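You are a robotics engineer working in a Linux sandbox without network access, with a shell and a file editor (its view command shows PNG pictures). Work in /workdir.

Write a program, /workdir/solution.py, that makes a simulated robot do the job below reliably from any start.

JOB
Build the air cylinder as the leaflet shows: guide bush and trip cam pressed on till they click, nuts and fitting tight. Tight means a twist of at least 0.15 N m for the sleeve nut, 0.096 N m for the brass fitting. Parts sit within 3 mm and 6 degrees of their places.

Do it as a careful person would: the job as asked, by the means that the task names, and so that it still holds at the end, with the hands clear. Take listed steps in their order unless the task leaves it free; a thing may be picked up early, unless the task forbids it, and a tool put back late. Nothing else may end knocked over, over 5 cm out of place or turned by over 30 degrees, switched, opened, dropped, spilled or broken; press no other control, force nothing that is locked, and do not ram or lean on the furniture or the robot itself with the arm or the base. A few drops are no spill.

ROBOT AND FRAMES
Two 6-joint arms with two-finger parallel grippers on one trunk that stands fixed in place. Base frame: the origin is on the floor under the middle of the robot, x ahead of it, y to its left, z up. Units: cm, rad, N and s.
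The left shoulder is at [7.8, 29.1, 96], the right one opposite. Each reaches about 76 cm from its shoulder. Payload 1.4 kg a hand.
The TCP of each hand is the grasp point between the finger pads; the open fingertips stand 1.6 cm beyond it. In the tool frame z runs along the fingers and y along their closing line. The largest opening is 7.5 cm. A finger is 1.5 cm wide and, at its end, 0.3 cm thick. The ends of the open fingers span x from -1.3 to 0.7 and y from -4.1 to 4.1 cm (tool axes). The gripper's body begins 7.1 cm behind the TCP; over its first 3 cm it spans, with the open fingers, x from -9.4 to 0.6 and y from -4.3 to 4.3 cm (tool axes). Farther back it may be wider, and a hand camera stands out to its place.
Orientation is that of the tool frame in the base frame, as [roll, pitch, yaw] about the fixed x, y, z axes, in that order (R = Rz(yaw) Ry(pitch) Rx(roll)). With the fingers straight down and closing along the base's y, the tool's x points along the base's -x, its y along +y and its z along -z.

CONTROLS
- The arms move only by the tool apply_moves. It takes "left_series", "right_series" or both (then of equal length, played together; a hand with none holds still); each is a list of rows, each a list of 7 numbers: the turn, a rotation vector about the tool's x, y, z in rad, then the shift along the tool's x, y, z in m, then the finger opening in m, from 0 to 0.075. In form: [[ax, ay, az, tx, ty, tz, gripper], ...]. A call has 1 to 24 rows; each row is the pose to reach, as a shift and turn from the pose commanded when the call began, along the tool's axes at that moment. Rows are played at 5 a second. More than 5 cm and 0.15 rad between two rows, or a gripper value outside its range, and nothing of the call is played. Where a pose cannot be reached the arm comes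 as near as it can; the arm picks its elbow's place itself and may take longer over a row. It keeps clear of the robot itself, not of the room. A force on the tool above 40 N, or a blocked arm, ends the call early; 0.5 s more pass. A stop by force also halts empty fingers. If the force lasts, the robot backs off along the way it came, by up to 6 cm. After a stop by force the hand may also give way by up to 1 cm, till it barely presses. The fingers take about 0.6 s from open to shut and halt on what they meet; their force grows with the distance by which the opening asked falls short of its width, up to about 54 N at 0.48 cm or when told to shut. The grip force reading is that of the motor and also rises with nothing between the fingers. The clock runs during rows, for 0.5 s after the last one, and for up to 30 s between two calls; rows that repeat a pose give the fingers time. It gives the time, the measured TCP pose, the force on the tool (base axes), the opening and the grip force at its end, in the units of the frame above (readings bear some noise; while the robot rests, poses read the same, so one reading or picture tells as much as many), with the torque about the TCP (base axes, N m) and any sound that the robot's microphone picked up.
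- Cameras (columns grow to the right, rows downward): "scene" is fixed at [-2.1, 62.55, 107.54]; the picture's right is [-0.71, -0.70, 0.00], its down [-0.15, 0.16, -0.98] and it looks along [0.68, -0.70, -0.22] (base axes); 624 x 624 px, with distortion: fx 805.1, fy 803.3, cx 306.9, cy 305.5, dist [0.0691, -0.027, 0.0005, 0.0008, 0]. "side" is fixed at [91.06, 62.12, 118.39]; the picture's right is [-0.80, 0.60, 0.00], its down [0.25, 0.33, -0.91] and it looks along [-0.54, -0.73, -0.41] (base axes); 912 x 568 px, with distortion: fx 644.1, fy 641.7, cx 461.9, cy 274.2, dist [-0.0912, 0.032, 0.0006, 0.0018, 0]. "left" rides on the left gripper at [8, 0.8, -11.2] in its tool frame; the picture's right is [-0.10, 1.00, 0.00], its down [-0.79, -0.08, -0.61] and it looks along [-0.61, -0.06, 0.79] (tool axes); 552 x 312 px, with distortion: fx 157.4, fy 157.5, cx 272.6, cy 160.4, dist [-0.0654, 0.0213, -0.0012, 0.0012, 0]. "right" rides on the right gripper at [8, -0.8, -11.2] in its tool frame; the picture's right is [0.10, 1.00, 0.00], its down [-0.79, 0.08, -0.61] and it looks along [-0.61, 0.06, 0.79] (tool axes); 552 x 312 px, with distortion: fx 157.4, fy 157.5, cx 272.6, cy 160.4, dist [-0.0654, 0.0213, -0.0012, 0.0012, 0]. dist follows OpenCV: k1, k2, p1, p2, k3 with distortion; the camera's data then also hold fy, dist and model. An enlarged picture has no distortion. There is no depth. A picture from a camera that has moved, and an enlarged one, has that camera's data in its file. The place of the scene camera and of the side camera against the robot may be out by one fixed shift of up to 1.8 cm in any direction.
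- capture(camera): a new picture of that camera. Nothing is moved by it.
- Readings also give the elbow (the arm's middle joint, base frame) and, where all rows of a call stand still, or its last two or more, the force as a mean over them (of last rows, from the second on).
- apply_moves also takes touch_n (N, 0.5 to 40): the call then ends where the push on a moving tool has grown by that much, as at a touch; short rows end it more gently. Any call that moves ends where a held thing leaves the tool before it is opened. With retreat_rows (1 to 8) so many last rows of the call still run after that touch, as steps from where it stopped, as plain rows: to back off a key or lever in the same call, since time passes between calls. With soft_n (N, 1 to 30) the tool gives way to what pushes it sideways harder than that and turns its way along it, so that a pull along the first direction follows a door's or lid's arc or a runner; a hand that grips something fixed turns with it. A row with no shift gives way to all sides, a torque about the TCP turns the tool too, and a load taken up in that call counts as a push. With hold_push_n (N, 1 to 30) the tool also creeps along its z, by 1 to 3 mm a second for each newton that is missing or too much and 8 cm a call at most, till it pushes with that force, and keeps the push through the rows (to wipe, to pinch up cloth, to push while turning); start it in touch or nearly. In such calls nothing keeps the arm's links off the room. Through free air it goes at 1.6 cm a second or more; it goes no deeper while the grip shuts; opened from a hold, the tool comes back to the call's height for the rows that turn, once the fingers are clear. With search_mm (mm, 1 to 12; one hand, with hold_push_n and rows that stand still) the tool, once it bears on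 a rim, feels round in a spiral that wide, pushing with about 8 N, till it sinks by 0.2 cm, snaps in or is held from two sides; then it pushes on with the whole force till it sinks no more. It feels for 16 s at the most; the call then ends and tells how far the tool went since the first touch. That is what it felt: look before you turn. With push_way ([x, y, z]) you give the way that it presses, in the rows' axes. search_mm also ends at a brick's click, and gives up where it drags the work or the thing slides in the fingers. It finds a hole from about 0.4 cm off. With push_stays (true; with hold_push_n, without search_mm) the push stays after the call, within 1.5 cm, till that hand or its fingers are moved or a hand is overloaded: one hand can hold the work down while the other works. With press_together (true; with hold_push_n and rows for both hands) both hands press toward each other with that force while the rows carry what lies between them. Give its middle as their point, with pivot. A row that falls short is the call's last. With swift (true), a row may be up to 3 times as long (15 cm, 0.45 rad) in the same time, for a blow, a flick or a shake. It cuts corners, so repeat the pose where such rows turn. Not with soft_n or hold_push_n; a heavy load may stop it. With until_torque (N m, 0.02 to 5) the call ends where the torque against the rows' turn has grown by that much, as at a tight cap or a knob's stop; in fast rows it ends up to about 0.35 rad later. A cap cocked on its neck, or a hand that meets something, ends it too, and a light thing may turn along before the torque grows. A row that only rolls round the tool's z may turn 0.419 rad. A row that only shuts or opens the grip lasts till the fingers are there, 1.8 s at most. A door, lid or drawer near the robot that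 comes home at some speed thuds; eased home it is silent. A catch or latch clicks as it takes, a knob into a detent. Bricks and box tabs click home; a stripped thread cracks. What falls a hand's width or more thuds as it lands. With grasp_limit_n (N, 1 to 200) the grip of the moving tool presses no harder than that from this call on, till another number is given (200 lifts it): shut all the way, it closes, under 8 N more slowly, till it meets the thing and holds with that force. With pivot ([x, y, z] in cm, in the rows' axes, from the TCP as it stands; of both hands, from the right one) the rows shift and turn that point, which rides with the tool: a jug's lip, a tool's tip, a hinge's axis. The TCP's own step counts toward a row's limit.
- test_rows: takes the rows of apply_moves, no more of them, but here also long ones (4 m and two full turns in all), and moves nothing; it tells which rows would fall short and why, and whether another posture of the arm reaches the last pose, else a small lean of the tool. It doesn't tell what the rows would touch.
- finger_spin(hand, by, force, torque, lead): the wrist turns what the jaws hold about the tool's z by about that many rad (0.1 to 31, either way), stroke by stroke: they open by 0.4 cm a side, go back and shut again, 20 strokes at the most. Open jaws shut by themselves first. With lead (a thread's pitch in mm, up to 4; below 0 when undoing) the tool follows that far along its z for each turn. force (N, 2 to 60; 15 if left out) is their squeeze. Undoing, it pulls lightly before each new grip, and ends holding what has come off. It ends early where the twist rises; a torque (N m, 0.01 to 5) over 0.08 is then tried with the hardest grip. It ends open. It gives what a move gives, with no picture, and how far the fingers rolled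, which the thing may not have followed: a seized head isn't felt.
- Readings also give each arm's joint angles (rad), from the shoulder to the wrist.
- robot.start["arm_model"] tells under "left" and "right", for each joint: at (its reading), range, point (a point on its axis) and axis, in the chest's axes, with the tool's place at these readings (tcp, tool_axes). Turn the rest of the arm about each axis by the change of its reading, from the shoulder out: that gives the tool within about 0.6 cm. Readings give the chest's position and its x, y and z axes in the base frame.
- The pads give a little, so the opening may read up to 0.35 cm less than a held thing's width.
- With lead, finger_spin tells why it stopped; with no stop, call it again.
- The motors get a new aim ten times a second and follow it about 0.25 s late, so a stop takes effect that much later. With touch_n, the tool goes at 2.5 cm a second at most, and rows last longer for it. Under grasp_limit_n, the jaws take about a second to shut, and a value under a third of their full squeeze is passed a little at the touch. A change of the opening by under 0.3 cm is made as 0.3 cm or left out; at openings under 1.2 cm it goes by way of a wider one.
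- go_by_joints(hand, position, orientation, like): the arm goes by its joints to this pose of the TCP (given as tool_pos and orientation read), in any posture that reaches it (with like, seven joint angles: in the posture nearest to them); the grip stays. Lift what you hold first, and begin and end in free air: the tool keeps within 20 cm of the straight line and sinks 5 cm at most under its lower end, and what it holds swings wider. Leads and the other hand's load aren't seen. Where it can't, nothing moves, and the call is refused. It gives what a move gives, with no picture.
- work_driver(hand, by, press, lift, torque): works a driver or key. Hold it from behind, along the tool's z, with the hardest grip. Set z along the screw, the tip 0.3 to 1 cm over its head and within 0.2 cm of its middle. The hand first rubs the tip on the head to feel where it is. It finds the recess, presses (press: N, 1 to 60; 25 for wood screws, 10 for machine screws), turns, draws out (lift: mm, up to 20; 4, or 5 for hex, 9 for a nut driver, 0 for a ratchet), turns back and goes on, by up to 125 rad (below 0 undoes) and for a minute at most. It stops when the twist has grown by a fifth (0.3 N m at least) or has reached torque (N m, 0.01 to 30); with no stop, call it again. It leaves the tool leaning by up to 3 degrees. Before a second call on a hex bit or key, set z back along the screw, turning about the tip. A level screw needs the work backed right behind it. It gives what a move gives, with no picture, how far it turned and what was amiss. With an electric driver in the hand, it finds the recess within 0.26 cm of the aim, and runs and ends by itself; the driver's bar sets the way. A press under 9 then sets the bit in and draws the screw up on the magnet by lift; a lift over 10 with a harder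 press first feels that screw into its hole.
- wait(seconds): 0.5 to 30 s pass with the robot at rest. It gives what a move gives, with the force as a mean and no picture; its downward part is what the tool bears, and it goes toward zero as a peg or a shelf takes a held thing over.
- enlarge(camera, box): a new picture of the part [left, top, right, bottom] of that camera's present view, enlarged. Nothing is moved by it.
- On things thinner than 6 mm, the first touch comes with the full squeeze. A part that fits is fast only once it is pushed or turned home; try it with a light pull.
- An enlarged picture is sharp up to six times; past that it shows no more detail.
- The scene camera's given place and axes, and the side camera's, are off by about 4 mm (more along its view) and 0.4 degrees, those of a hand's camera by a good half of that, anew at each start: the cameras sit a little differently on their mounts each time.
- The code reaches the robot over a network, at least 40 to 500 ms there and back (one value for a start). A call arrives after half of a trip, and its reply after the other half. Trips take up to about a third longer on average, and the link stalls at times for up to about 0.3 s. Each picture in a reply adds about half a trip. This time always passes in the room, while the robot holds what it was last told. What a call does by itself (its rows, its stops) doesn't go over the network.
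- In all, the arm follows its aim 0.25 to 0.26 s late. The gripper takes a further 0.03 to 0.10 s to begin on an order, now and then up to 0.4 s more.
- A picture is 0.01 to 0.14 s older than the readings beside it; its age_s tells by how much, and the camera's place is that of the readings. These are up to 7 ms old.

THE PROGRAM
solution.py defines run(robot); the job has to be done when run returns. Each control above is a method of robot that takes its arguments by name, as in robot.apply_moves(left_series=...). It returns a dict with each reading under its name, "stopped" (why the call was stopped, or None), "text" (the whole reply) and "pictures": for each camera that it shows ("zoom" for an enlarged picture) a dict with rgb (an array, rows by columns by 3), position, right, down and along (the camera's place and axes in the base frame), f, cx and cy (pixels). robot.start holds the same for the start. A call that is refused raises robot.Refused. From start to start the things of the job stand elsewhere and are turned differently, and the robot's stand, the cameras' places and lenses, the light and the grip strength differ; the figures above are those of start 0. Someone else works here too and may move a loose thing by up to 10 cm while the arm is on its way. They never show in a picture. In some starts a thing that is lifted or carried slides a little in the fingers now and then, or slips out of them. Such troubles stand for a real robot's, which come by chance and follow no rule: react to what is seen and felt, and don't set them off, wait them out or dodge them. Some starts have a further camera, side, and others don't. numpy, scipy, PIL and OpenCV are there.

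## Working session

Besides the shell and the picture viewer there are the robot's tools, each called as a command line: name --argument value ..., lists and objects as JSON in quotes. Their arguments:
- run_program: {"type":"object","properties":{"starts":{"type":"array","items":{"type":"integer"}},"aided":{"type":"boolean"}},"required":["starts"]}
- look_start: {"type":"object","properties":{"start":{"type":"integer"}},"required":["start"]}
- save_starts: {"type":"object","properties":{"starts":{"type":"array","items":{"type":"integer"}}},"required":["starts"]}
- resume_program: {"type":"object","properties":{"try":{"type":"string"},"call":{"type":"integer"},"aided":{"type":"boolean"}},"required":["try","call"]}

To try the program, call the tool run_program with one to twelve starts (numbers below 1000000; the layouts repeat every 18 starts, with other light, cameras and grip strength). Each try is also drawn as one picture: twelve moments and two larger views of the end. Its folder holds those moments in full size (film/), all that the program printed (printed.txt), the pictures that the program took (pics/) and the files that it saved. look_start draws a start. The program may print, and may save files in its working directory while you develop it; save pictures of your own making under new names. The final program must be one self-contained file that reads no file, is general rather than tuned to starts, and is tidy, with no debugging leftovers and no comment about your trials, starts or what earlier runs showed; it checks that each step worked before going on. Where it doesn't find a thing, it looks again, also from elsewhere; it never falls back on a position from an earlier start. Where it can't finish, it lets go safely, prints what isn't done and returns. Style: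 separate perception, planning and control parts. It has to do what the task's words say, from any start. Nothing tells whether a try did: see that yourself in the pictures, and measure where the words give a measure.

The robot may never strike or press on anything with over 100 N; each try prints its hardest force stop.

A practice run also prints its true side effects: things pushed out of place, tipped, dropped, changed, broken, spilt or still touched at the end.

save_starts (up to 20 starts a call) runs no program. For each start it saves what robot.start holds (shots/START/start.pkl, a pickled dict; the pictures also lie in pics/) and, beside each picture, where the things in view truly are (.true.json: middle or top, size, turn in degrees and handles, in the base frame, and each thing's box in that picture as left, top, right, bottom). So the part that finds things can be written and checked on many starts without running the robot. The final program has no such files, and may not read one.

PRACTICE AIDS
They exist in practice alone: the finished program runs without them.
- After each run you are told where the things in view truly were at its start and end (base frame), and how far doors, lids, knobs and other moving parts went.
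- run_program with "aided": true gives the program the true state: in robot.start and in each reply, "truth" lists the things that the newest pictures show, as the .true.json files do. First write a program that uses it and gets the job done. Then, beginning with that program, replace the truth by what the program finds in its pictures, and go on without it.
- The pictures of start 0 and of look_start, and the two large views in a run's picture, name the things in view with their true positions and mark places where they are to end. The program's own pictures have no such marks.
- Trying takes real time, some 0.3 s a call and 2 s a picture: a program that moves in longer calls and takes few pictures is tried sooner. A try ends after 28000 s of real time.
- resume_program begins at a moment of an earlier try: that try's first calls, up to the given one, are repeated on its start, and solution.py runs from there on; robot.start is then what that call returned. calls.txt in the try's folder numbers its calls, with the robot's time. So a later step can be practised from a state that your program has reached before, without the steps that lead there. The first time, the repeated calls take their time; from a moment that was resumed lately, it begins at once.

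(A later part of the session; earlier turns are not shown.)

```bash
cd /workdir && sed -i 's/| sed .s\/  \*/| grep -v "reply: None {.stops so far" | sed '"'"'s\/  */' dev/lg.sh; cat dev/lg.sh; W=190 dev/lg.sh 020_start5 "STEP 1 " "STEP 11 " | sed 's/the commanded pose.*//; s/ tilt / t/g'
```

```text
#!/bin/bash
# lg.sh RUN [from-pattern] [to-pattern]
grep -v "find \| hand \|travel\|settle\|STATE" /workdir/runs/$1/log.txt | grep -v "reply: None {.stops so far" | sed 's/  */ /g; s/\[ /[/g' | sed -n "/${2:-.}/,/${3:-XXXXX}/p" | cut -c1-${W:-200}
 253 60 #56 STEP 1 put in a buffer ring
 253 60 #56 misfit buffer ring 45.83 
 300 60 #56 PLAN buffer ring 8.4 [r t0 l0 r10 c0.0 at [-8.1 8.1 0.5]] [r t0 l0 r10 c1.1 at [0. -6.2 3.6]]
 326 100 #62 lying buffer ring merit 1.21 [0.002 -0.006 0.006 -0. 0.004 0. ] | at [-8.1 8.1 0.5] t179.7 | true [-8.1 8.1 0.5] t0
 332 110 #65 grip width 2.94 of 3.20 force 16.7
 348 118 #71 held buffer ring merit 0.94 n 769 [-0.08 -0.013 0.001 -0.014 0.004 0. ] | at [0.12 -6.21 13.69] t0.9 | true [0.1 -6.2 13.7] t1
 365 131 #79 lying buffer ring merit 1.20 [-0.014 -0.084 0.063 -0.014 0.013 -0. ] | at [0.02 -6.32 3.7 ] t0.3 | true [0. -6.3 3.7] t0
 365 131 #79 misfit buffer ring 25.29 
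 409 131 #79 PLAN buffer ring 3.8 [r t47 l-47 r2 c1.2 at [0. -6.3 3.7]] [r t47 l-47 r12 c2.0 at [0. 0. 4.6]]
 428 161 #84 lying buffer ring merit 1.13 [0.006 -0.022 -0.018 0.001 -0. 0. ] | at [0.03 -6.35 3.68] t0.2 | true [0. -6.3 3.7] t0
 435 171 #89 grip width 3.10 of 3.20 force 3.4
 453 183 #96 held buffer ring merit 0.92 n 549 [0.053 0.012 -0.086 0.021 0.006 0.022] | at [-0.1 0.03 17.16] t1.8 | true [-0.1 0. 17.1] t0
 461 190 #100 held buffer ring merit 0.93 n 466 [-0.016 0.003 0.033 -0.015 0.008 -0.016] | at [-0.06 0.11 5.59] t0.9 | true [-0.1 0.1 5.6] t0
 476 202 #110 held buffer ring merit 0.94 n 475 [-0.009 -0.002 0.008 -0.004 -0.005 -0.004] | at [0.01 0.01 4.76] t0.5 | true [0. 0. 4.8] t0
 476 202 #110 insert 0 miss [0.016 0.013 0.158] stirred False caught False F [-1.0, -1.1, 0.1]
 485 208 #116 lying buffer ring merit 1.13 [0.04 0.007 -0.004 -0.004 0.001 0. ] | at [0.04 0.01 3.7 ] t0.2 | true [0. 0. 3.7] t0
 485 208 #116 misfit buffer ring 0.16 IN
 485 208 #116 STEP 2 put in a barrel
 485 208 #116 misfit barrel 43.45 
 503 208 #116 PLAN barrel 2.2 [r t19 l20 r2 c0.0 at [11.2 6.7 4.2]] [r t20 l20 r12 c1.9 at [0. 0. 8.9]]
 520 224 #122 lying barrel merit 0.96 [-0.001 0.024 -0.002 0.004 -0.001 -0.001] | at [11.19 6.71 4.16] t179.9 | true [11.2 6.7 4.2] t0
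 525 230 #124 grip width 4.34 of 4.40 force 15.3
 537 236 #130 held barrel merit 0.95 n 1256 [-0.001 0.022 -0.147 -0.004 0.011 0.001] | at [0.07 0.04 21.58] t0.4 | true [0.1 0. 21.6] t0
 551 242 #135 held barrel merit 1.11 n 1094 [-0.054 0.006 -0.013 0. 0.005 -0. ] | at [-0.07 -0. 10.06] t0.6 | true [-0.1 0. 10. ] t0
 571 253 #145 held barrel merit 1.11 n 1049 [0.024 0.002 0.033 -0.001 -0.003 0. ] | at [-0.02 -0.03 8.82] t0.1 | true [0. 0. 8.8] t0
 571 253 #145 insert 0 miss [-0.027 -0.042 -0.08 ] stirred False caught False F [1.3, 0.1, 0.6]
 582 259 #151 lying barrel merit 1.26 [-0.032 -0.025 -0.053 -0.002 0. -0.001] | at [-0.03 -0.03 7.35] t0.1 | true [0. 0. 7.4] t0
 582 259 #151 misfit barrel 0.21 IN
 582 259 #151 STEP 3 put in a piston
 582 259 #151 misfit piston 59.22 
 583 259 #151 PLAN piston 0.1 [l t39 l40 r2 c0.1 at [10.5 24.5 6.3]] [l t40 l40 r12 c0.1 at [0. 0. 10.4]]
 601 272 #158 lying piston merit 0.93 [0.005 -0.008 -0.065 -0.006 0. 0. ] | at [10.5 24.49 6.22] t0.3 | true [10.5 24.5 6.2] t0
 613 286 #165 grip width 1.12 of 1.16 force 26.1
 630 292 #171 held piston merit 0.85 n 1350 [0.03 0.005 -0.071 0.008 0.001 -0.006] | at [-0.37 0.48 21.9 ] t1.3 | true [-0.4 0.5 21.8] t2
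 630 292 #171 guide barrel merit 1.29 n 349 [0.019 0.052 -0.102 0.024 -0.007 0. ] | at [-0.01 0.03 7.24] t1.3 | true [0. 0. 7.4] t0
 640 297 #176 held piston merit 0.86 n 1386 [-0.012 -0. 0.069 -0.004 -0. 0.003] | at [-0.07 0.02 18.67] t0.6 | true [-0.1 0. 18.6] t1
 640 297 #176 guide barrel merit 1.27 n 345 [-0.005 -0.025 0.003 -0.004 0. -0. ] | at [-0.02 0. 7.25] t1.1 | true [0. 0. 7.4] t0
 662 309 #184 held piston merit 0.96 n 186 [0.066 0.004 -0.016 -0.001 -0. 0.001] | at [0.09 -0.05 10.52] t0.3 | true [0.1 -0.1 10.5] t0
 662 309 #184 insert 0 miss [0.105 0.006 0.122] stirred False caught True F [-0.2, -0.4, -1.2]
 672 315 #190 lying piston merit 1.04 [0.04 -0.013 0.017 -0. 0.001 0. ] | at [0.04 -0.01 10.42] t0.0 | true [0.1 0. 10.4] t0
 672 315 #190 misfit piston 0.09 IN
 672 315 #190 STEP 4 put in a spring
 672 315 #190 misfit spring 36.13 
 690 315 #190 PLAN spring 2.4 [r t20 l20 r2 c0.1 at [-17.3 27.5 2.9]] [r t20 l20 r10 c2.0 at [0. 0. 10.8]]
 716 342 #198 lying spring merit 0.83 [-0.003 -0.001 0.001 -0.014 0.001 -0. ] | at [-17.29 27.53 2.88] t179.7 | true [-17.3 27.5 3. ] t0
 720 348 #200 grip width 2.36 of 2.40 force 6.9
 734 354 #206 held spring merit 0.77 n 543 [-0.167 0.019 -0.241 0.025 0.006 -0.009] | at [0.15 0.19 21.35] t1.4 | true [0.2 0.2 21.3] t0
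 735 354 #206 guide piston merit 0.88 n 180 [-0.014 -0.012 -0.014 0. 0.002 -0. ] | at [0.03 -0.03 10.4 ] t0.2 | true [0.1 0. 10.4] t0
 752 365 #213 held spring merit 0.81 n 113 [0.122 -0.111 0.119 0.025 0.009 -0.009] | at [-0.02 -0.07 10.8 ] t1.9 | true [0.1 0. 10.9] t1
 752 365 #213 insert 0 miss [-0.097 -0.135 0.054] stirred False caught True F [-0.2, 1.1, 0.1]
 761 371 #219 lying spring merit 1.17 [-0.099 -0.281 -0.176 -0.045 0.011 -0.002] | at [-0.1 -0.28 8.37] t2.6 | true [0.1 -0.1 8.6] t0
 761 371 #219 misfit spring 0.33 IN
 761 371 #219 STEP 5 put in a front cap
 761 371 #219 misfit front cap 96.25 
 764 371 #219 PLAN front cap 0.7 [r t0 l0 r12 c0.0 at [-18.4 15.5 1.6]] [r t0 l0 r7 c0.7 at [0. 0. 12.8]]
 773 378 #225 lying front cap merit 0.99 [0.007 -0.004 0.013 -0. 0.001 -0.001] | at [-18.4 15.5 1.59] t0.1 | true [-18.4 15.5 1.6] t0
 784 391 #230 grip width 5.80 of 5.80 force 21.3
 804 400 #235 held front cap merit 0.90 n 1615 [-0.089 0.008 -0.072 -0.005 -0.01 -0.002] | at [-0.11 0.38 19.66] t0.9 | true [-0.1 0.4 19.7] t1
 823 409 #241 held front cap merit 0.78 n 1308 [0.033 0. -0.041 0. 0.001 0. ] | at [0. -0.06 12.83] t1.0 | true [0. -0.1 12.8] t1
 823 409 #241 insert 0 miss [0.003 -0.035 0.033] stirred False caught True F [0.6, 1.7, -0.4]
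 844 416 #247 lying front cap merit 0.85 [0.007 -0.044 -0.013 0.001 0.002 -0.001] | at [0.01 -0.04 12.79] t0.1 | true [0. 0. 12.8] t0
 844 416 #247 misfit front cap 0.18 IN
 844 416 #247 STEP 6 press on the guide bush
 844 416 #247 misfit guide bush 106.13 
 847 416 #247 PLAN guide bush 1.4 [r t10 l-10 r2 c0.0 at [-10.4 24.4 0.9]] [r t9 l-10 r5 c0.8 at [0. 0. 14.5]]
 860 434 #253 lying guide bush merit 1.02 [0.012 -0.014 -0.002 -0.012 -0.005 0. ] | at [-10.39 24.4 0.92] t0.3 | true [-10.4 24.4 0.9] t0
 866 442 #257 grip width 2.20 of 2.30 force 16.3
 880 450 #264 held guide bush merit 1.00 n 389 [-0.029 0.01 -0.076 -0.004 -0.001 -0.001] | at [0.08 -0.01 19.16] t0.4 | true [0.1 0. 19.2] t0
 881 450 #264 guide piston merit 0.80 n 270 [0.014 -0.103 -0.013 -0.01 0.002 0. ] | at [0.04 -0.13 10.39] t0.7 | true [0.1 0. 10.4] t0
 904 465 #275 held guide bush merit 0.97 n 222 [-0.008 -0.009 -0. 0.008 -0.01 0.001] | at [0.05 -0.02 14.48] t0.7 | true [0. 0. 14.5] t0
 904 465 #275 insert 0 miss [-0.02 0.058 0.007] stirred False caught True F [-1.6, -1.7, 2.7]
 912 469 #281 lying guide bush merit 0.97 [0.048 -0.015 0.003 0.022 0.003 -0. ] | at [0.05 -0.02 14.47] t1.3 | true [0. 0. 14.5] t0
 912 469 #281 misfit guide bush 0.20 IN
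 919 473 #286 lying guide bush merit 1.00 [-0.002 0.003 -0.001 0.002 -0.002 -0. ] | at [0.05 -0.01 14.47] t1.4 | true [0. 0. 14.5] t0
 928 485 #292 grip width 2.17 of 2.30 force 55.0
 933 487 #293 reply: stopped in row 6 (right hand): the force on the tool changed by as much as was asked; 
 933 487 #293 pressed 16 z 0.02 F [-1.9, -1.6, 1.3] 0 | true [0. -0.1 14.5] yaw -63.0 t0 
 943 490 #295 reply: stopped in row 8 (right hand): the force on the tool changed by as much as was asked; 
 943 490 #295 pressed 22 z 0.02 F [-2.4, 0.8, 3.6] 0 | true [0. -0.1 14.5] yaw -62.0 t1 
 957 494 #297 reply: stopped in row 12 (right hand): the force on the tool changed by as much as was asked; 
 957 494 #297 pressed 28 z -0.12 F [-3.1, 3.6, 14.4] 0 | true [0. -0.1 14.5] yaw -62.0 t2 
 971 498 #299 reply: stopped in row 11 (right hand): the force on the tool passed its limit at 44 N (the readings are from after the stop); 
 971 498 #299 pressed 34 z -0.10 F [-5.4, 4.9, 15.5] 0 | true [0. -0.1 14.5] yaw -60.0 t3 
 980 502 #302 SETBACK the guide bush does not click
 998 511 #308 lying guide bush merit 0.77 [-0.009 0.003 0.01 -0. 0.003 -0. ] | at [0.04 -0.01 14.48] t1.4 | true [0.1 -0.1 14.5] t0
1008 520 #312 grip width 2.17 of 2.30 force 54.8
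1016 522 #313 reply: stopped in row 7 (right hand): the force on the tool changed by as much as was asked; 
1016 522 #313 pressed 16 z 0.03 F [0.9, -0.6, -0.5] 1 | true [0. 0. 14.4] yaw -60.0 t0 
1031 527 #320 lying guide bush merit 1.15 [0.006 -0.024 -0.045 -0.003 -0.004 -0. ] | at [0.01 -0.02 14.33] t0.3 | true [0. 0. 14.4] t0
1031 527 #320 STEP 7 put in a washer
1031 527 #320 misfit washer 58.82 
1035 527 #320 PLAN washer 2.4 [r t10 l10 r2 c1.1 at [-12.5 2.6 1.1]] [r t10 l10 r4 c1.0 at [2.2 2.2 14. ]]
1051 540 #327 lying washer merit 0.99 [0.007 -0.021 -0.013 0.023 -0.007 -0. ] | at [-12.49 2.58 1.09] t1.4 | true [-12.5 2.6 1.1] t0
1055 547 #330 grip width 1.52 of 1.60 force 14.4
1066 553 #336 held washer merit 0.97 n 146 [0.055 0.02 -0.029 0.005 0.082 -0.001] | at [2.1 2.25 17.97] t4.5 | true [2.1 2.2 18. ] t1
1077 559 #343 held washer merit 1.07 n 126 [-0.01 -0.013 0.014 -0.005 0.006 0.001] | at [2.2 2.22 13.97] t4.9 | true [2.2 2.2 14. ] t1
1077 559 #343 insert 0 miss [-0.012 0.011 -0.03 ] stirred False caught True F [0.9, -0.5, -0.1]
1084 564 #349 lying washer merit 1.14 [-0.034 0.006 -0.04 -0.009 -0.013 0. ] | at [2.17 2.21 13.36] t0.9 | true [2.2 2.2 13.4] t0
1084 564 #349 misfit washer 0.16 IN
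1084 564 #349 STEP 8 put in a washer
1084 564 #349 misfit washer 58.82 
1093 564 #349 PLAN washer 2.3 [r t0 l0 r2 c1.1 at [-12.5 -2.6 1.1]] [r t0 l0 r4 c1.0 at [2.2 -2.2 14. ]]
1103 574 #354 lying washer merit 1.02 [0.004 -0.005 -0.014 0.027 -0.009 -0. ] | at [-12.5 -2.61 1.09] t1.6 | true [-12.5 -2.6 1.1] t0
1109 580 #356 grip width 1.52 of 1.60 force 13.8
1131 588 #363 held washer merit 0.96 n 187 [0.019 0.008 -0.089 -0.021 0.027 0. ] | at [1.99 -2. 18.19] t2.3 | true [2. -2. 18.2] t2
1159 598 #372 held washer merit 1.14 n 92 [-0.193 0.019 0.302 0.01 -0.033 0. ] | at [2.36 -2.33 13.53] t1.1 | true [2.2 -2.3 13.8] t2
1159 598 #372 insert 0 miss [0.164 -0.131 -0.467] stirred False caught True F [1.9, 0.9, 0.7]
1170 602 #378 lying washer merit 1.31 [-0.011 -0.091 -0.052 -0.014 -0.017 0. ] | at [2.19 -2.29 13.35] t1.3 | true [2.2 -2.3 13.4] t0
1170 602 #378 misfit washer 0.37 IN
1170 602 #378 STEP 9 put in a washer
1170 602 #378 misfit washer 49.20 
1176 602 #378 PLAN washer 2.3 [r t0 l0 r2 c1.1 at [-12.5 7.8 1.1]] [r t0 l0 r4 c1.0 at [-2.2 2.2 14. ]]
1192 614 #383 lying washer merit 1.02 [0.007 -0.012 -0.021 0.035 -0.011 -0. ] | at [-12.49 7.79 1.08] t2.1 | true [-12.5 7.8 1.1] t0
1198 620 #385 grip width 1.52 of 1.60 force 14.3
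1212 624 #391 held washer merit 0.95 n 195 [0.033 -0.016 -0.104 0.001 0.026 0. ] | at [-2.15 2.18 17.89] t0.9 | true [-2.2 2.2 17.9] t1
1230 632 #399 held washer merit 0.96 n 147 [-0.006 0.006 0.003 -0.009 0.002 0. ] | at [-2.19 2.09 14.04] t1.1 | true [-2.2 2.1 14.1] t2
1230 632 #399 insert 0 miss [0.01 -0.118 0.042] stirred False caught True F [0.7, -0.3, 0.9]
1240 637 #405 lying washer merit 1.21 [0.026 -0.068 -0.044 -0.01 -0.001 0. ] | at [-2.17 2.13 13.36] t0.6 | true [-2.2 2.1 13.4] t0
1240 637 #405 misfit washer 0.29 IN
1240 637 #405 STEP 10 put in a washer
1240 637 #405 misfit washer 49.20 
1245 637 #405 PLAN washer 2.3 [r t10 l10 r2 c1.1 at [-12.5 -7.8 1.1]] [r t10 l10 r4 c1.0 at [-2.2 -2.2 14. ]]
1256 647 #410 lying washer merit 0.97 [0.007 -0.021 -0.015 0.014 -0.008 -0. ] | at [-12.49 -7.82 1.08] t0.9 | true [-12.5 -7.8 1.1] t0
1262 656 #414 grip width 1.52 of 1.60 force 13.0
1277 661 #420 held washer merit 0.89 n 141 [-0.034 0.014 0.036 -0.005 0.008 0.001] | at [-2.24 -2.2 17.97] t0.5 | true [-2.2 -2.2 18. ] t1
1288 669 #427 held washer merit 0.99 n 127 [-0.028 -0.02 -0.009 0.006 0.057 -0.001] | at [-2.27 -2.23 14.15] t4.0 | true [-2.3 -2.2 14.1] t1
1288 669 #427 insert 0 miss [-0.078 -0.044 0.148] stirred False caught True F [0.2, 0.5, -0.3]
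1295 674 #433 lying washer merit 1.15 [-0.037 -0.028 -0.048 -0.011 -0.007 0. ] | at [-2.24 -2.23 13.35] t0.8 | true [-2.2 -2.2 13.4] t0
1295 674 #433 misfit washer 0.19 IN
1295 674 #433 STEP 11 screw on a sleeve nut
```

```bash
cd /workdir && W=190 dev/lg.sh 020_start5 "STEP 11 " "STEP 13 " | sed 's/the commanded pose.*//; s/ tilt / t/g' | grep -v "reply: stopped in row.*torque" | cut -d' ' -f2- ; grep -c . runs/020_start5/log.txt; grep "STEP" runs/020_start5/log.txt | cut -c1-60 | tr '\n' ';' | sed 's/  */ /g'
```

```text
674 #433 STEP 11 screw on a sleeve nut
674 #433 misfit sleeve nut 72.20 
674 #433 PLAN sleeve nut 1.9 [r t9 l80 r2 c1.1 at [6.8 -19. 1.1]] [r t80 l80 r4 c0.7 at [2.2 2.2 15.7]]
682 #439 lying sleeve nut merit 0.72 [0.205 0.164 0.004 -0.039 -0.024 0.003] | at [7.03 -18.8 1.07] t87.1 | true [7.1 -18.9 1.1] t90
692 #443 grip width 2.11 of 2.20 force 16.2
699 #449 held sleeve nut merit 0.83 n 632 [-0.032 -0.004 0.042 -0.001 0.046 0.009] | at [2.06 2.16 19.68] t2.9 | true [2.1 2.1 19.7] t3
703 #454 held sleeve nut merit 0.94 n 393 [0.057 -0.009 -0.045 0.001 0.007 -0.008] | at [2.22 2.23 17.25] t1.1 | true [2.2 2.2 17.3] t1
713 #463 held sleeve nut merit 0.89 n 321 [0.022 -0.003 -0.041 -0.001 -0.011 0.006] | at [2.22 2.18 15.65] t0.2 | true [2.2 2.2 15.7] t0
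713 #463 insert 0 miss [0.012 -0.017 -0.049] stirred False caught True F [-5.9, -4.1, 4.6]
718 #469 lying sleeve nut merit 0.90 [0.024 -0.013 -0.052 -0.007 -0.002 -0.001] | at [2.22 2.19 15.65] t0.4 | true [2.2 2.2 15.7] t0
718 #469 misfit sleeve nut 0.09 IN
718 #469 STROKE [r t40 l40 r4 c0.0 at [2.2 2.2 15.6]] 1.57 -1.70
725 #474 lying sleeve nut merit 0.91 [-0.004 -0.007 -0.021 0.009 -0.001 -0. ] | at [2.22 2.18 15.63] t0.2 | true [2.2 2.2 15.7] t0
738 #479 grip width 2.14 of 2.20 force 16.7
745 #481 turn 3.26 total 3.3 height 0.51 limit 0.12 False off [-0.011 -0.106 0.048] F [-2.9, -2.1, 2.7] T [0.01, -0.02, 0.07] | true [2.2 2.2 15.6] yaw 27.0 t0 
750 #482 grip width 2.08 of 2.20 force 54.4
757 #484 turn 3.25 total 6.5 height 0.45 limit 0.12 False off [-0.087 0.017 0.019] F [-1.9, -1.7, -0.3] T [0.02, 0.34, 0.09] | true [2.2 2.2 15.6] yaw -160.0 t0 
762 #485 grip width 2.08 of 2.20 force 54.7
768 #487 turn 3.26 total 9.8 height 0.40 limit 0.12 False off [-0.031 -0.094 0.053] F [-1.0, -1.0, -1.1] T [-0.06, 0.31, 0.07] | true [2.2 2.2 15.5] yaw 13.0 t0 
773 #488 grip width 2.05 of 2.20 force 55.0
780 #490 turn 3.25 total 13.0 height 0.35 limit 0.12 False off [-0.069 0.027 0.085] F [-2.5, 0.5, 0.8] T [-0.18, 0.06, 0.01] | true [2.2 2.2 15.5] yaw -173.0 t0 
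785 #491 grip width 2.05 of 2.20 force 55.7
792 #493 turn 3.26 total 16.3 height 0.30 limit 0.12 False off [-0.05 -0.046 0.117] F [1.0, 1.0, -1.1] T [-0.13, 0.17, 0.05] | true [2.2 2.2 15.4] yaw 0.0 t0 
797 #494 grip width 2.08 of 2.20 force 55.2
804 #496 turn 3.26 total 19.6 height 0.25 limit 0.12 False off [-0.051 -0.047 0.03 ] F [-2.4, -1.6, -0.8] T [-0.12, 0.04, 0.06] | true [2.2 2.2 15.4] yaw 173.0 t0 
809 #497 grip width 2.05 of 2.20 force 55.3
815 #499 turn 3.26 total 22.8 height 0.19 limit 0.12 False off [-0. -0.125 0.131] F [0.8, 0.4, 1.4] T [-0.1, 0.2, 0.02] | true [2.2 2.2 15.3] yaw -13.0 t0 
820 #500 grip width 2.08 of 2.20 force 54.6
827 #502 turn 3.26 total 26.1 height 0.14 limit 0.12 False off [-0.049 0.035 0.042] F [-1.7, -0.4, -0.8] T [-0.01, 0.23, 0.04] | true [2.2 2.2 15.3] yaw 162.0 t0 
831 #503 grip width 2.08 of 2.20 force 54.9
838 #505 turn 3.26 total 29.3 height 0.09 limit 0.12 False off [-0.061 -0.028 0.006] F [-1.9, -1.3, -2.4] T [-0.11, 0.18, 0.04] | true [2.2 2.2 15.2] yaw -25.0 t0 
842 #506 grip width 2.08 of 2.20 force 54.6
844 #507 turn 0.64 total 30.0 height 0.08 limit 0.12 False off [-0.009 -0.009 -0.028] F [0.6, -0.9, 2.8] T [-0.03, -0.11, 0.02] | true [2.3 2.2 15.2] yaw -63.0 t0 
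850 #515 lying sleeve nut merit 0.98 [0.055 -0.009 0.011 0.002 -0.003 -0. ] | at [2.25 2.19 15.16] t0.2 | true [2.3 2.2 15.2] t0
850 #515 STEP 12 screw on a sleeve nut
850 #515 misfit sleeve nut 73.87 
850 #515 PLAN sleeve nut 0.5 [r t29 l-60 r2 c0.0 at [5.8 -24.1 1.1]] [r t59 l-60 r2 c0.3 at [2.2 -2.2 15.7]]
857 #520 lying sleeve nut merit 0.76 [0.182 -0.098 -0.005 0.007 -0.004 0.009] | at [5.99 -24.16 1.06] t89.8 | true [6. -24.2 1.1] t90
867 #524 grip width 2.11 of 2.20 force 15.8
875 #531 held sleeve nut merit 0.77 n 547 [0.05 0.037 -0.076 0.001 -0.018 0.002] | at [1.87 -2.15 18.37] t1.5 | true [1.9 -2.1 18.4] t1
886 #540 held sleeve nut merit 0.83 n 460 [-0.041 -0.018 0.082 0. 0.004 0. ] | at [2.24 -2.23 15.65] t0.7 | true [2.2 -2.2 15.7] t0
886 #540 insert 0 miss [0.036 -0.049 -0.047] stirred False caught True F [0.5, -0.8, -0.8]
891 #546 lying sleeve nut merit 0.83 [0.04 -0.027 -0.053 -0.01 0.004 -0. ] | at [2.24 -2.23 15.65] t0.6 | true [2.2 -2.2 15.7] t0
891 #546 misfit sleeve nut 0.16 IN
891 #546 STROKE [r t0 l0 r4 c0.0 at [2.2 -2.2 15.6]] 0.79 -0.85
900 #551 lying sleeve nut merit 0.87 [0.001 -0.036 -0.009 -0.003 0. 0. ] | at [2.24 -2.26 15.64] t0.8 | true [2.2 -2.2 15.7] t0
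912 #555 grip width 2.11 of 2.20 force 16.7
915 #556 turn 1.63 total 1.6 height 0.54 limit 0.12 False off [-0.001 0.008 -0.044] F [-3.0, 0.0, 0.2] T [0.02, -0.13, 0.02] | true [2.3 -2.2 15.7] yaw 165.0 t0 
918 #557 grip width 2.08 of 2.20 force 55.0
922 #558 turn 1.63 total 3.3 height 0.52 limit 0.12 False off [0.038 -0.06 0.182] F [3.6, 1.7, 3.5] T [-0.14, 0.16, 0.01] | true [2.2 -2.2 15.6] yaw 73.0 t0 
925 #559 grip width 2.05 of 2.20 force 54.5
929 #560 turn 1.62 total 4.9 height 0.49 limit 0.12 False off [0.012 0.002 0.098] F [-1.7, -0.3, 4.6] T [0.04, -0.39, 0.03] | true [2.3 -2.2 15.6] yaw -20.0 t0 
932 #561 grip width 2.05 of 2.20 force 55.5
936 #562 turn 1.62 total 6.5 height 0.46 limit 0.12 False off [0.029 -0.06 0.023] F [0.5, 0.9, 1.7] T [0.02, -0.37, 0.0] | true [2.3 -2.2 15.6] yaw -112.0 t0 
939 #563 grip width 2.08 of 2.20 force 55.2
942 #564 turn 1.63 total 8.1 height 0.44 limit 0.12 False off [-0.001 0.019 0.078] F [0.3, 0.0, 2.1] T [0.03, -0.31, 0.03] | true [2.3 -2.2 15.6] yaw 155.0 t0 
945 #565 grip width 2.05 of 2.20 force 54.6
949 #566 turn 1.62 total 9.7 height 0.41 limit 0.12 False off [0.019 -0.079 0.045] F [-2.2, -0.9, 0.5] T [0.02, -0.25, 0.01] | true [2.3 -2.2 15.5] yaw 62.0 t0 
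952 #567 grip width 2.08 of 2.20 force 55.0
955 #568 turn 1.62 total 11.4 height 0.39 limit 0.12 False off [0.01 -0.011 -0.09 ] F [-0.5, -0.1, -1.6] T [0.08, -0.27, 0.03] | true [2.3 -2.2 15.5] yaw -31.0 t0 
958 #569 grip width 2.08 of 2.20 force 55.4
962 #570 turn 1.64 total 13.0 height 0.36 limit 0.12 False off [0.005 -0.033 0.005] F [-1.1, 0.8, -3.4] T [-0.04, 0.04, 0.01] | true [2.2 -2.2 15.5] yaw -124.0 t0 
965 #571 grip width 2.08 of 2.20 force 54.5
969 #572 turn 1.63 total 14.6 height 0.33 limit 0.12 False off [-0.002 -0.032 -0.028] F [-2.6, 0.2, -1.3] T [0.05, -0.05, 0.05] | true [2.2 -2.2 15.5] yaw 143.0 t0 
972 #573 grip width 2.08 of 2.20 force 55.5
975 #574 turn 1.63 total 16.3 height 0.31 limit 0.12 False off [0.018 -0.071 0.069] F [1.4, 0.8, 3.6] T [-0.13, 0.16, 0.02] | true [2.2 -2.2 15.4] yaw 51.0 t0 
978 #575 grip width 2.08 of 2.20 force 55.0
982 #576 turn 1.63 total 17.9 height 0.28 limit 0.12 False off [-0.022 -0.002 0.063] F [2.3, 1.6, 0.2] T [0.1, -0.2, 0.05] | true [2.2 -2.2 15.4] yaw -41.0 t0 
985 #577 grip width 2.08 of 2.20 force 54.9
989 #578 turn 1.62 total 19.5 height 0.26 limit 0.12 False off [0.052 -0.078 -0.018] F [-3.9, 0.1, 0.7] T [0.14, -0.57, 0.01] | true [2.3 -2.2 15.4] yaw -134.0 t0 
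992 #579 grip width 2.08 of 2.20 force 55.6
995 #580 turn 1.62 total 21.1 height 0.23 limit 0.12 False off [-0.003 -0.072 -0.004] F [1.4, 0.0, 3.7] T [-0.2, 0.06, 0.05] | true [2.2 -2.2 15.3] yaw 132.0 t0 
999 #581 grip width 2.08 of 2.20 force 54.4
1002 #582 turn 1.62 total 22.7 height 0.21 limit 0.12 False off [0.01 -0.05 0.032] F [2.6, 0.8, 0.5] T [-0.16, -0.09, 0.03] | true [2.2 -2.2 15.3] yaw 39.0 t0 
1006 #583 grip width 2.08 of 2.20 force 55.5
1009 #584 turn 1.62 total 24.4 height 0.18 limit 0.12 False off [0.039 -0.09 0.028] F [1.5, 0.6, -0.1] T [-0.02, -0.09, -0.01] | true [2.2 -2.2 15.3] yaw -55.0 t0 
1012 #585 grip width 2.08 of 2.20 force 54.7
1016 #586 turn 1.62 total 26.0 height 0.15 limit 0.12 False off [0.03 0.068 0.023] F [1.2, 0.4, 2.5] T [0.01, -0.32, 0.05] | true [2.2 -2.2 15.3] yaw -147.0 t0 
1019 #587 grip width 2.08 of 2.20 force 55.2
1022 #588 turn 1.62 total 27.6 height 0.13 limit 0.12 False off [-0.011 -0.032 0.01 ] F [-0.9, 0.4, -2.0] T [0.08, -0.29, 0.03] | true [2.2 -2.2 15.2] yaw 120.0 t0 
1026 #589 grip width 2.08 of 2.20 force 55.0
1029 #590 turn 1.63 total 29.2 height 0.10 limit 0.12 False off [-0.01 0.047 -0.025] F [-0.4, -0.9, 2.6] T [0.13, -0.33, 0.0] | true [2.2 -2.2 15.2] yaw 27.0 t0 
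1032 #591 grip width 2.05 of 2.20 force 55.0
1036 #592 turn 1.38 total 30.6 height 0.08 limit 0.12 False off [0.027 -0.075 0.082] F [4.0, 1.7, 2.7] T [-0.14, 0.43, 0.04] | true [2.2 -2.2 15.2] yaw -51.0 t0 
1042 #600 lying sleeve nut merit 0.85 [0.04 -0.069 -0.001 -0.012 0.003 0. ] | at [2.24 -2.27 15.15] t0.7 | true [2.2 -2.2 15.2] t0
1042 #600 STEP 13 screw on a sleeve nut
1285
 2 0 #0 STEP 0 look over the table; 253 60 #56 STEP 1 put in a buffer ring; 485 208 #116 STEP 2 put in a barrel; 582 259 #151 STEP 3 put in a piston; 672 315 #190 STEP 4 put in a spring; 761 371 #219 STEP 5 put in a front cap; 844 416 #247 STEP 6 press on the guide bush;1031 527 #320 STEP 7 put in a washer;1084 564 #349 STEP 8 put in a washer;1170 602 #378 STEP 9 put in a washer;1240 637 #405 STEP 10 put in a washer;1295 674 #433 STEP 11 screw on a sleeve nut;1661 850 #515 STEP 12 screw on a sleeve nut;2226 1042 #600 STEP 13 screw on a sleeve nut;2718 1259 #696 STEP 14 screw on a sleeve nut;3302 1459 #781 STEP 15 tighten a sleeve nut;3485 1515 #807 STEP 16 tighten a sleeve nut;3662 1574 #836 STEP 17 tighten a sleeve nut;3802 1629 #864 STEP 18 tighten a sleeve nut;3890 1673 #884 STEP 19 tighten a sleeve nut;3940 1703 #904 STEP 20 tighten a sleeve nut;3981 1731 #924 STEP 21 tighten a sleeve nut;4022 1758 #944 STEP 22 tighten a sleeve nut;4057 1790 #962 STEP 23 press on the trip cam;4154 1850 #1008 STEP 24 screw on a brass fitting;4484 2010 #1090 STEP 25 take the hands clear;
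```

```bash
cd /workdir && W=190 dev/lg.sh 020_start5 "STEP 15 " "STEP 23 " | sed 's/the commanded pose.*//; s/ tilt / t/g' | grep -v "reply: stopped in row.*torque\|misfit" | cut -d' ' -f3- | cut -c1-170
```

```text
#781 STEP 15 tighten a sleeve nut
#781 STROKE [r t20 l20 r4 c0.0 at [-2.2 -2.2 15.2]] 1.05 -1.57
#786 lying sleeve nut merit 0.85 [0. 0.003 -0. 0.001 0. -0. ] | at [-2.16 -2.19 15.15] t0.8 | true [-2.2 -2.2 15.2] t0
#790 grip width 2.08 of 2.20 force 54.7
#791 turn 2.61 total 2.6 height 0.03 limit 0.33 False off [0.08 -0.013 0.006] F [-1.1, -0.2, 0.0] T [-0.13, 0.01, 0.06] | true [-2.2 -2.2 15.2] yaw 158.0 t0 
#792 grip width 2.08 of 2.20 force 55.0
#793 turn 2.62 total 5.2 height 0.00 limit 0.33 False off [-0.039 0.054 -0.078] F [-2.1, -0.5, -3.6] T [-0.08, -0.08, 0.02] | true [-2.2 -2.2 15.1] yaw 6.0 t0 
#794 grip width 2.05 of 2.20 force 55.3
#795 turn 2.60 total 7.8 height 0.00 limit 0.33 False off [0.037 -0.096 -0.109] F [-0.2, -0.7, -0.3] T [-0.25, 0.32, 0.14] | true [-2.2 -2.2 15.1] yaw -142.0 t0 
#796 grip width 2.08 of 2.20 force 55.1
#797 turn 0.53 total 8.4 height 0.00 limit 0.33 True off [-0.027 -0.119 -0.117] F [0.0, 0.3, 0.3] T [-0.02, 0.32, 0.0] | true [-2.2 -2.2 15.1] yaw -167.0 t0 
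#798 grip width 2.08 of 2.20 force 55.1
#799 turn 0.14 total 8.5 height 0.00 limit 0.33 True off [0.029 0.069 -0.034] F [-1.1, -0.7, 0.9] T [0.08, -0.11, -0.11] | true [-2.2 -2.2 15.1] yaw -172.0 t0 
#807 lying sleeve nut merit 1.03 [0.047 -0.001 -0.039 0.001 -0.003 -0. ] | at [-2.15 -2.2 15.03] t0.2 | true [-2.2 -2.2 15.1] t0
#807 STEP 16 tighten a sleeve nut
#807 STROKE [r t40 l40 r4 c0.3 at [2.2 2.2 15.2]] 1.57 -1.70
#812 lying sleeve nut merit 0.88 [0.004 -0.015 -0.026 0.006 -0.001 0. ] | at [2.26 2.18 15.14] t0.5 | true [2.3 2.2 15.2] t0
#819 grip width 2.08 of 2.20 force 54.7
#821 turn 3.27 total 3.3 height 0.01 limit 0.33 False off [-0.142 0.072 0.021] F [-1.4, -4.5, -4.0] T [0.22, 0.0, 0.02] | true [2.3 2.2 15.2] yaw 110.0 t0 
#822 grip width 2.08 of 2.20 force 54.6
#824 turn 3.26 total 6.5 height 0.00 limit 0.33 False off [-0.068 -0.033 -0. ] F [-2.3, -3.2, -1.4] T [0.08, 0.05, 0.07] | true [2.3 2.2 15.1] yaw -77.0 t0 
#825 grip width 2.05 of 2.20 force 55.3
#826 turn 1.31 total 7.8 height 0.00 limit 0.33 True off [0.036 -0. 0.037] F [-1.6, -0.4, -1.9] T [0.06, -0.04, -0.02] | true [2.3 2.2 15.1] yaw -151.0 t0 
#827 grip width 2.08 of 2.20 force 55.4
#828 turn 0.20 total 8.0 height 0.00 limit 0.33 True off [-0.009 -0.025 -0.077] F [-0.6, -0.6, -0.8] T [0.05, -0.1, -0.11] | true [2.3 2.2 15.1] yaw -162.0 t0 
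#836 lying sleeve nut merit 1.08 [0.058 -0.004 -0.03 0.002 -0.003 -0. ] | at [2.26 2.2 15.04] t0.2 | true [2.3 2.2 15.1] t0
#836 STEP 17 tighten a sleeve nut
#836 STROKE [r t0 l0 r4 c0.0 at [2.2 -2.2 15.2]] 0.79 -0.85
#841 lying sleeve nut merit 0.96 [0. 0.012 -0. 0.001 -0.001 -0. ] | at [2.24 -2.26 15.15] t0.7 | true [2.2 -2.2 15.2] t0
#845 grip width 2.08 of 2.20 force 55.2
#846 turn 1.63 total 1.6 height 0.05 limit 0.33 False off [0.022 0.058 0.048] F [3.3, 0.7, 2.8] T [-0.12, 0.17, -0.01] | true [2.2 -2.2 15.2] yaw -146.0 t0 
#847 grip width 2.08 of 2.20 force 54.9
#848 turn 1.63 total 3.3 height 0.03 limit 0.33 False off [0.013 -0.009 0.054] F [3.9, 2.1, -0.3] T [-0.12, 0.23, 0.03] | true [2.2 -2.2 15.1] yaw 121.0 t0 
#849 grip width 2.05 of 2.20 force 54.9
#850 turn 1.63 total 4.9 height 0.00 limit 0.33 False off [-0.016 0.06 0.04 ] F [3.1, -0.2, 3.8] T [-0.15, 0.02, 0.05] | true [2.2 -2.2 15.1] yaw 28.0 t0 
#851 grip width 2.08 of 2.20 force 55.0
#852 turn 1.62 total 6.5 height 0.00 limit 0.33 False off [0.037 0.042 -0.057] F [-1.5, 0.4, -1.9] T [0.0, -0.43, 0.05] | true [2.2 -2.2 15.1] yaw -65.0 t0 
#853 grip width 2.05 of 2.20 force 55.0
#854 turn 1.09 total 7.6 height 0.00 limit 0.33 True off [0.037 -0.044 0.053] F [-2.3, -0.2, 0.5] T [-0.17, 0.19, -0.14] | true [2.2 -2.2 15.1] yaw -126.0 t0 
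#855 grip width 2.05 of 2.20 force 55.0
#856 turn 0.09 total 7.7 height 0.00 limit 0.33 True off [0.089 -0.108 -0.004] F [-3.3, 0.7, 0.1] T [-0.2, 0.06, -0.22] | true [2.2 -2.2 15.1] yaw -129.0 t0 
#864 lying sleeve nut merit 0.92 [0.041 -0.051 -0.046 -0.006 0. -0. ] | at [2.24 -2.25 15.02] t0.3 | true [2.2 -2.2 15.1] t0
#864 STEP 18 tighten a sleeve nut
#864 STROKE [r t9 l-10 r2 c1.2 at [-2.2 2.2 15.2]] 1.31 -2.88
#868 lying sleeve nut merit 0.82 [-0.022 0.053 0.031 0.025 -0.005 0. ] | at [-2.16 2.21 15.15] t1.2 | true [-2.1 2.2 15.2] t0
#871 grip width 2.08 of 2.20 force 55.0
#873 turn 4.18 total 4.2 height 0.01 limit 0.33 False off [-0.009 0.036 0.064] F [1.6, 0.5, 0.7] T [-0.1, -0.1, 0.04] | true [-2.1 2.2 15.1] yaw -123.0 t0 
#874 grip width 2.08 of 2.20 force 55.2
#875 turn 1.90 total 6.1 height 0.00 limit 0.33 True off [0.052 -0.002 -0.047] F [3.5, 2.6, 3.2] T [-0.22, 0.02, -0.06] | true [-2.1 2.2 15.1] yaw 128.0 t0 
#876 grip width 2.08 of 2.20 force 54.1
#877 turn 0.06 total 6.1 height 0.00 limit 0.33 True off [0.15 0.065 0.058] F [2.1, 1.0, 2.4] T [-0.15, 0.11, -0.15] | true [-2.1 2.2 15.1] yaw 131.0 t0 
#884 lying sleeve nut merit 0.88 [0.05 0.003 -0.016 0.016 -0.02 -0. ] | at [-2.15 2.2 15.05] t1.4 | true [-2.1 2.2 15.1] t0
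#884 STEP 19 tighten a sleeve nut
#884 STROKE [r t20 l20 r4 c0.0 at [-2.2 -2.2 15.2]] 1.05 -1.57
#889 lying sleeve nut merit 0.86 [-0.007 0.011 -0.001 0.005 -0.004 -0. ] | at [-2.16 -2.19 15.03] t0.6 | true [-2.2 -2.2 15.1] t0
#893 grip width 2.05 of 2.20 force 55.0
#894 turn 0.04 total 0.0 height 0.00 limit 0.33 True off [-0.083 0.012 -0.113] F [-1.2, 0.4, -0.7] T [0.01, -0.1, -0.24] | true [-2.2 -2.2 15.1] yaw -172.0 t0 
#895 grip width 2.08 of 2.20 force 55.0
#896 turn 0.17 total 0.2 height 0.00 limit 0.33 True off [0.135 0.183 0.037] F [2.1, 1.4, -0.1] T [0.0, 0.02, -0.09] | true [-2.2 -2.2 15.1] yaw -172.0 t0 
#904 lying sleeve nut merit 0.84 [0.044 0.01 -0.039 0.007 -0.009 -0. ] | at [-2.16 -2.19 15.03] t0.7 | true [-2.2 -2.2 15.1] t0
#904 STEP 20 tighten a sleeve nut
#904 STROKE [r t40 l40 r4 c0.3 at [2.2 2.2 15.2]] 1.57 -1.70
#909 lying sleeve nut merit 0.99 [-0.007 0.012 0.001 -0. -0.001 -0. ] | at [2.25 2.21 15.04] t0.3 | true [2.3 2.2 15.1] t0
#913 grip width 2.05 of 2.20 force 54.6
#914 turn 0.22 total 0.2 height 0.00 limit 0.33 True off [-0.071 0.013 0.094] F [-2.3, 0.9, -0.1] T [-0.01, -0.1, -0.25] | true [2.3 2.2 15.1] yaw -176.0 t0 
#915 grip width 2.05 of 2.20 force 54.8
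#916 turn 0.04 total 0.3 height 0.00 limit 0.33 True off [0.057 -0.062 -0.053] F [0.9, 0.0, 0.7] T [-0.06, 0.0, -0.14] | true [2.3 2.2 15.1] yaw -174.0 t0 
#924 lying sleeve nut merit 1.07 [0.056 0. -0.026 0.001 -0.002 -0. ] | at [2.26 2.2 15.04] t0.1 | true [2.3 2.2 15.1] t0
#924 STEP 21 tighten a sleeve nut
#924 STROKE [r t0 l0 r4 c0.0 at [2.2 -2.2 15.2]] 0.79 -0.85
#929 lying sleeve nut merit 0.90 [-0.003 -0.005 0.001 -0.002 0. -0. ] | at [2.24 -2.26 15.02] t0.4 | true [2.2 -2.2 15.1] t0
#933 grip width 2.08 of 2.20 force 55.0
#934 turn 0.17 total 0.2 height 0.00 limit 0.33 True off [-0.172 0.071 0.071] F [-1.4, -0.3, -0.2] T [-0.16, 0.02, -0.15] | true [2.2 -2.2 15.1] yaw -131.0 t0 
#935 grip width 2.08 of 2.20 force 55.0
#936 turn 0.06 total 0.2 height 0.00 limit 0.33 True off [0.104 -0.111 -0.048] F [-2.0, -0.5, -0.4] T [0.04, -0.08, -0.14] | true [2.2 -2.2 15.1] yaw -132.0 t0 
#944 lying sleeve nut merit 0.92 [0.04 -0.049 -0.046 -0.005 -0.001 0. ] | at [2.24 -2.25 15.02] t0.3 | true [2.2 -2.2 15.1] t0
#944 STEP 22 tighten a sleeve nut
#944 STROKE [r t9 l-10 r2 c1.2 at [-2.2 2.2 15.2]] 1.31 -2.88
#948 lying sleeve nut merit 0.89 [-0.005 0.016 0.003 -0.001 -0. -0. ] | at [-2.16 2.22 15.06] t1.4 | true [-2.1 2.2 15.1] t0
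#952 grip width 2.05 of 2.20 force 54.8
#953 turn 0.11 total 0.1 height 0.00 limit 0.33 True off [-0.101 0.042 -0.106] F [1.0, 0.8, 1.5] T [-0.08, 0.06, -0.1] | true [-2.1 2.2 15.1] yaw 125.0 t0 
#954 grip width 2.08 of 2.20 force 54.7
#955 turn 0.06 total 0.2 height 0.00 limit 0.33 True off [0.036 0.032 -0.042] F [0.8, 1.7, 1.0] T [-0.17, 0.08, -0.12] | true [-2.1 2.2 15.1] yaw 125.0 t0 
#962 lying sleeve nut merit 0.81 [0.042 0.003 -0.017 0.016 -0.019 -0. ] | at [-2.16 2.2 15.05] t1.4 | true [-2.1 2.2 15.1] t0
#962 STEP 23 press on the trip cam
```

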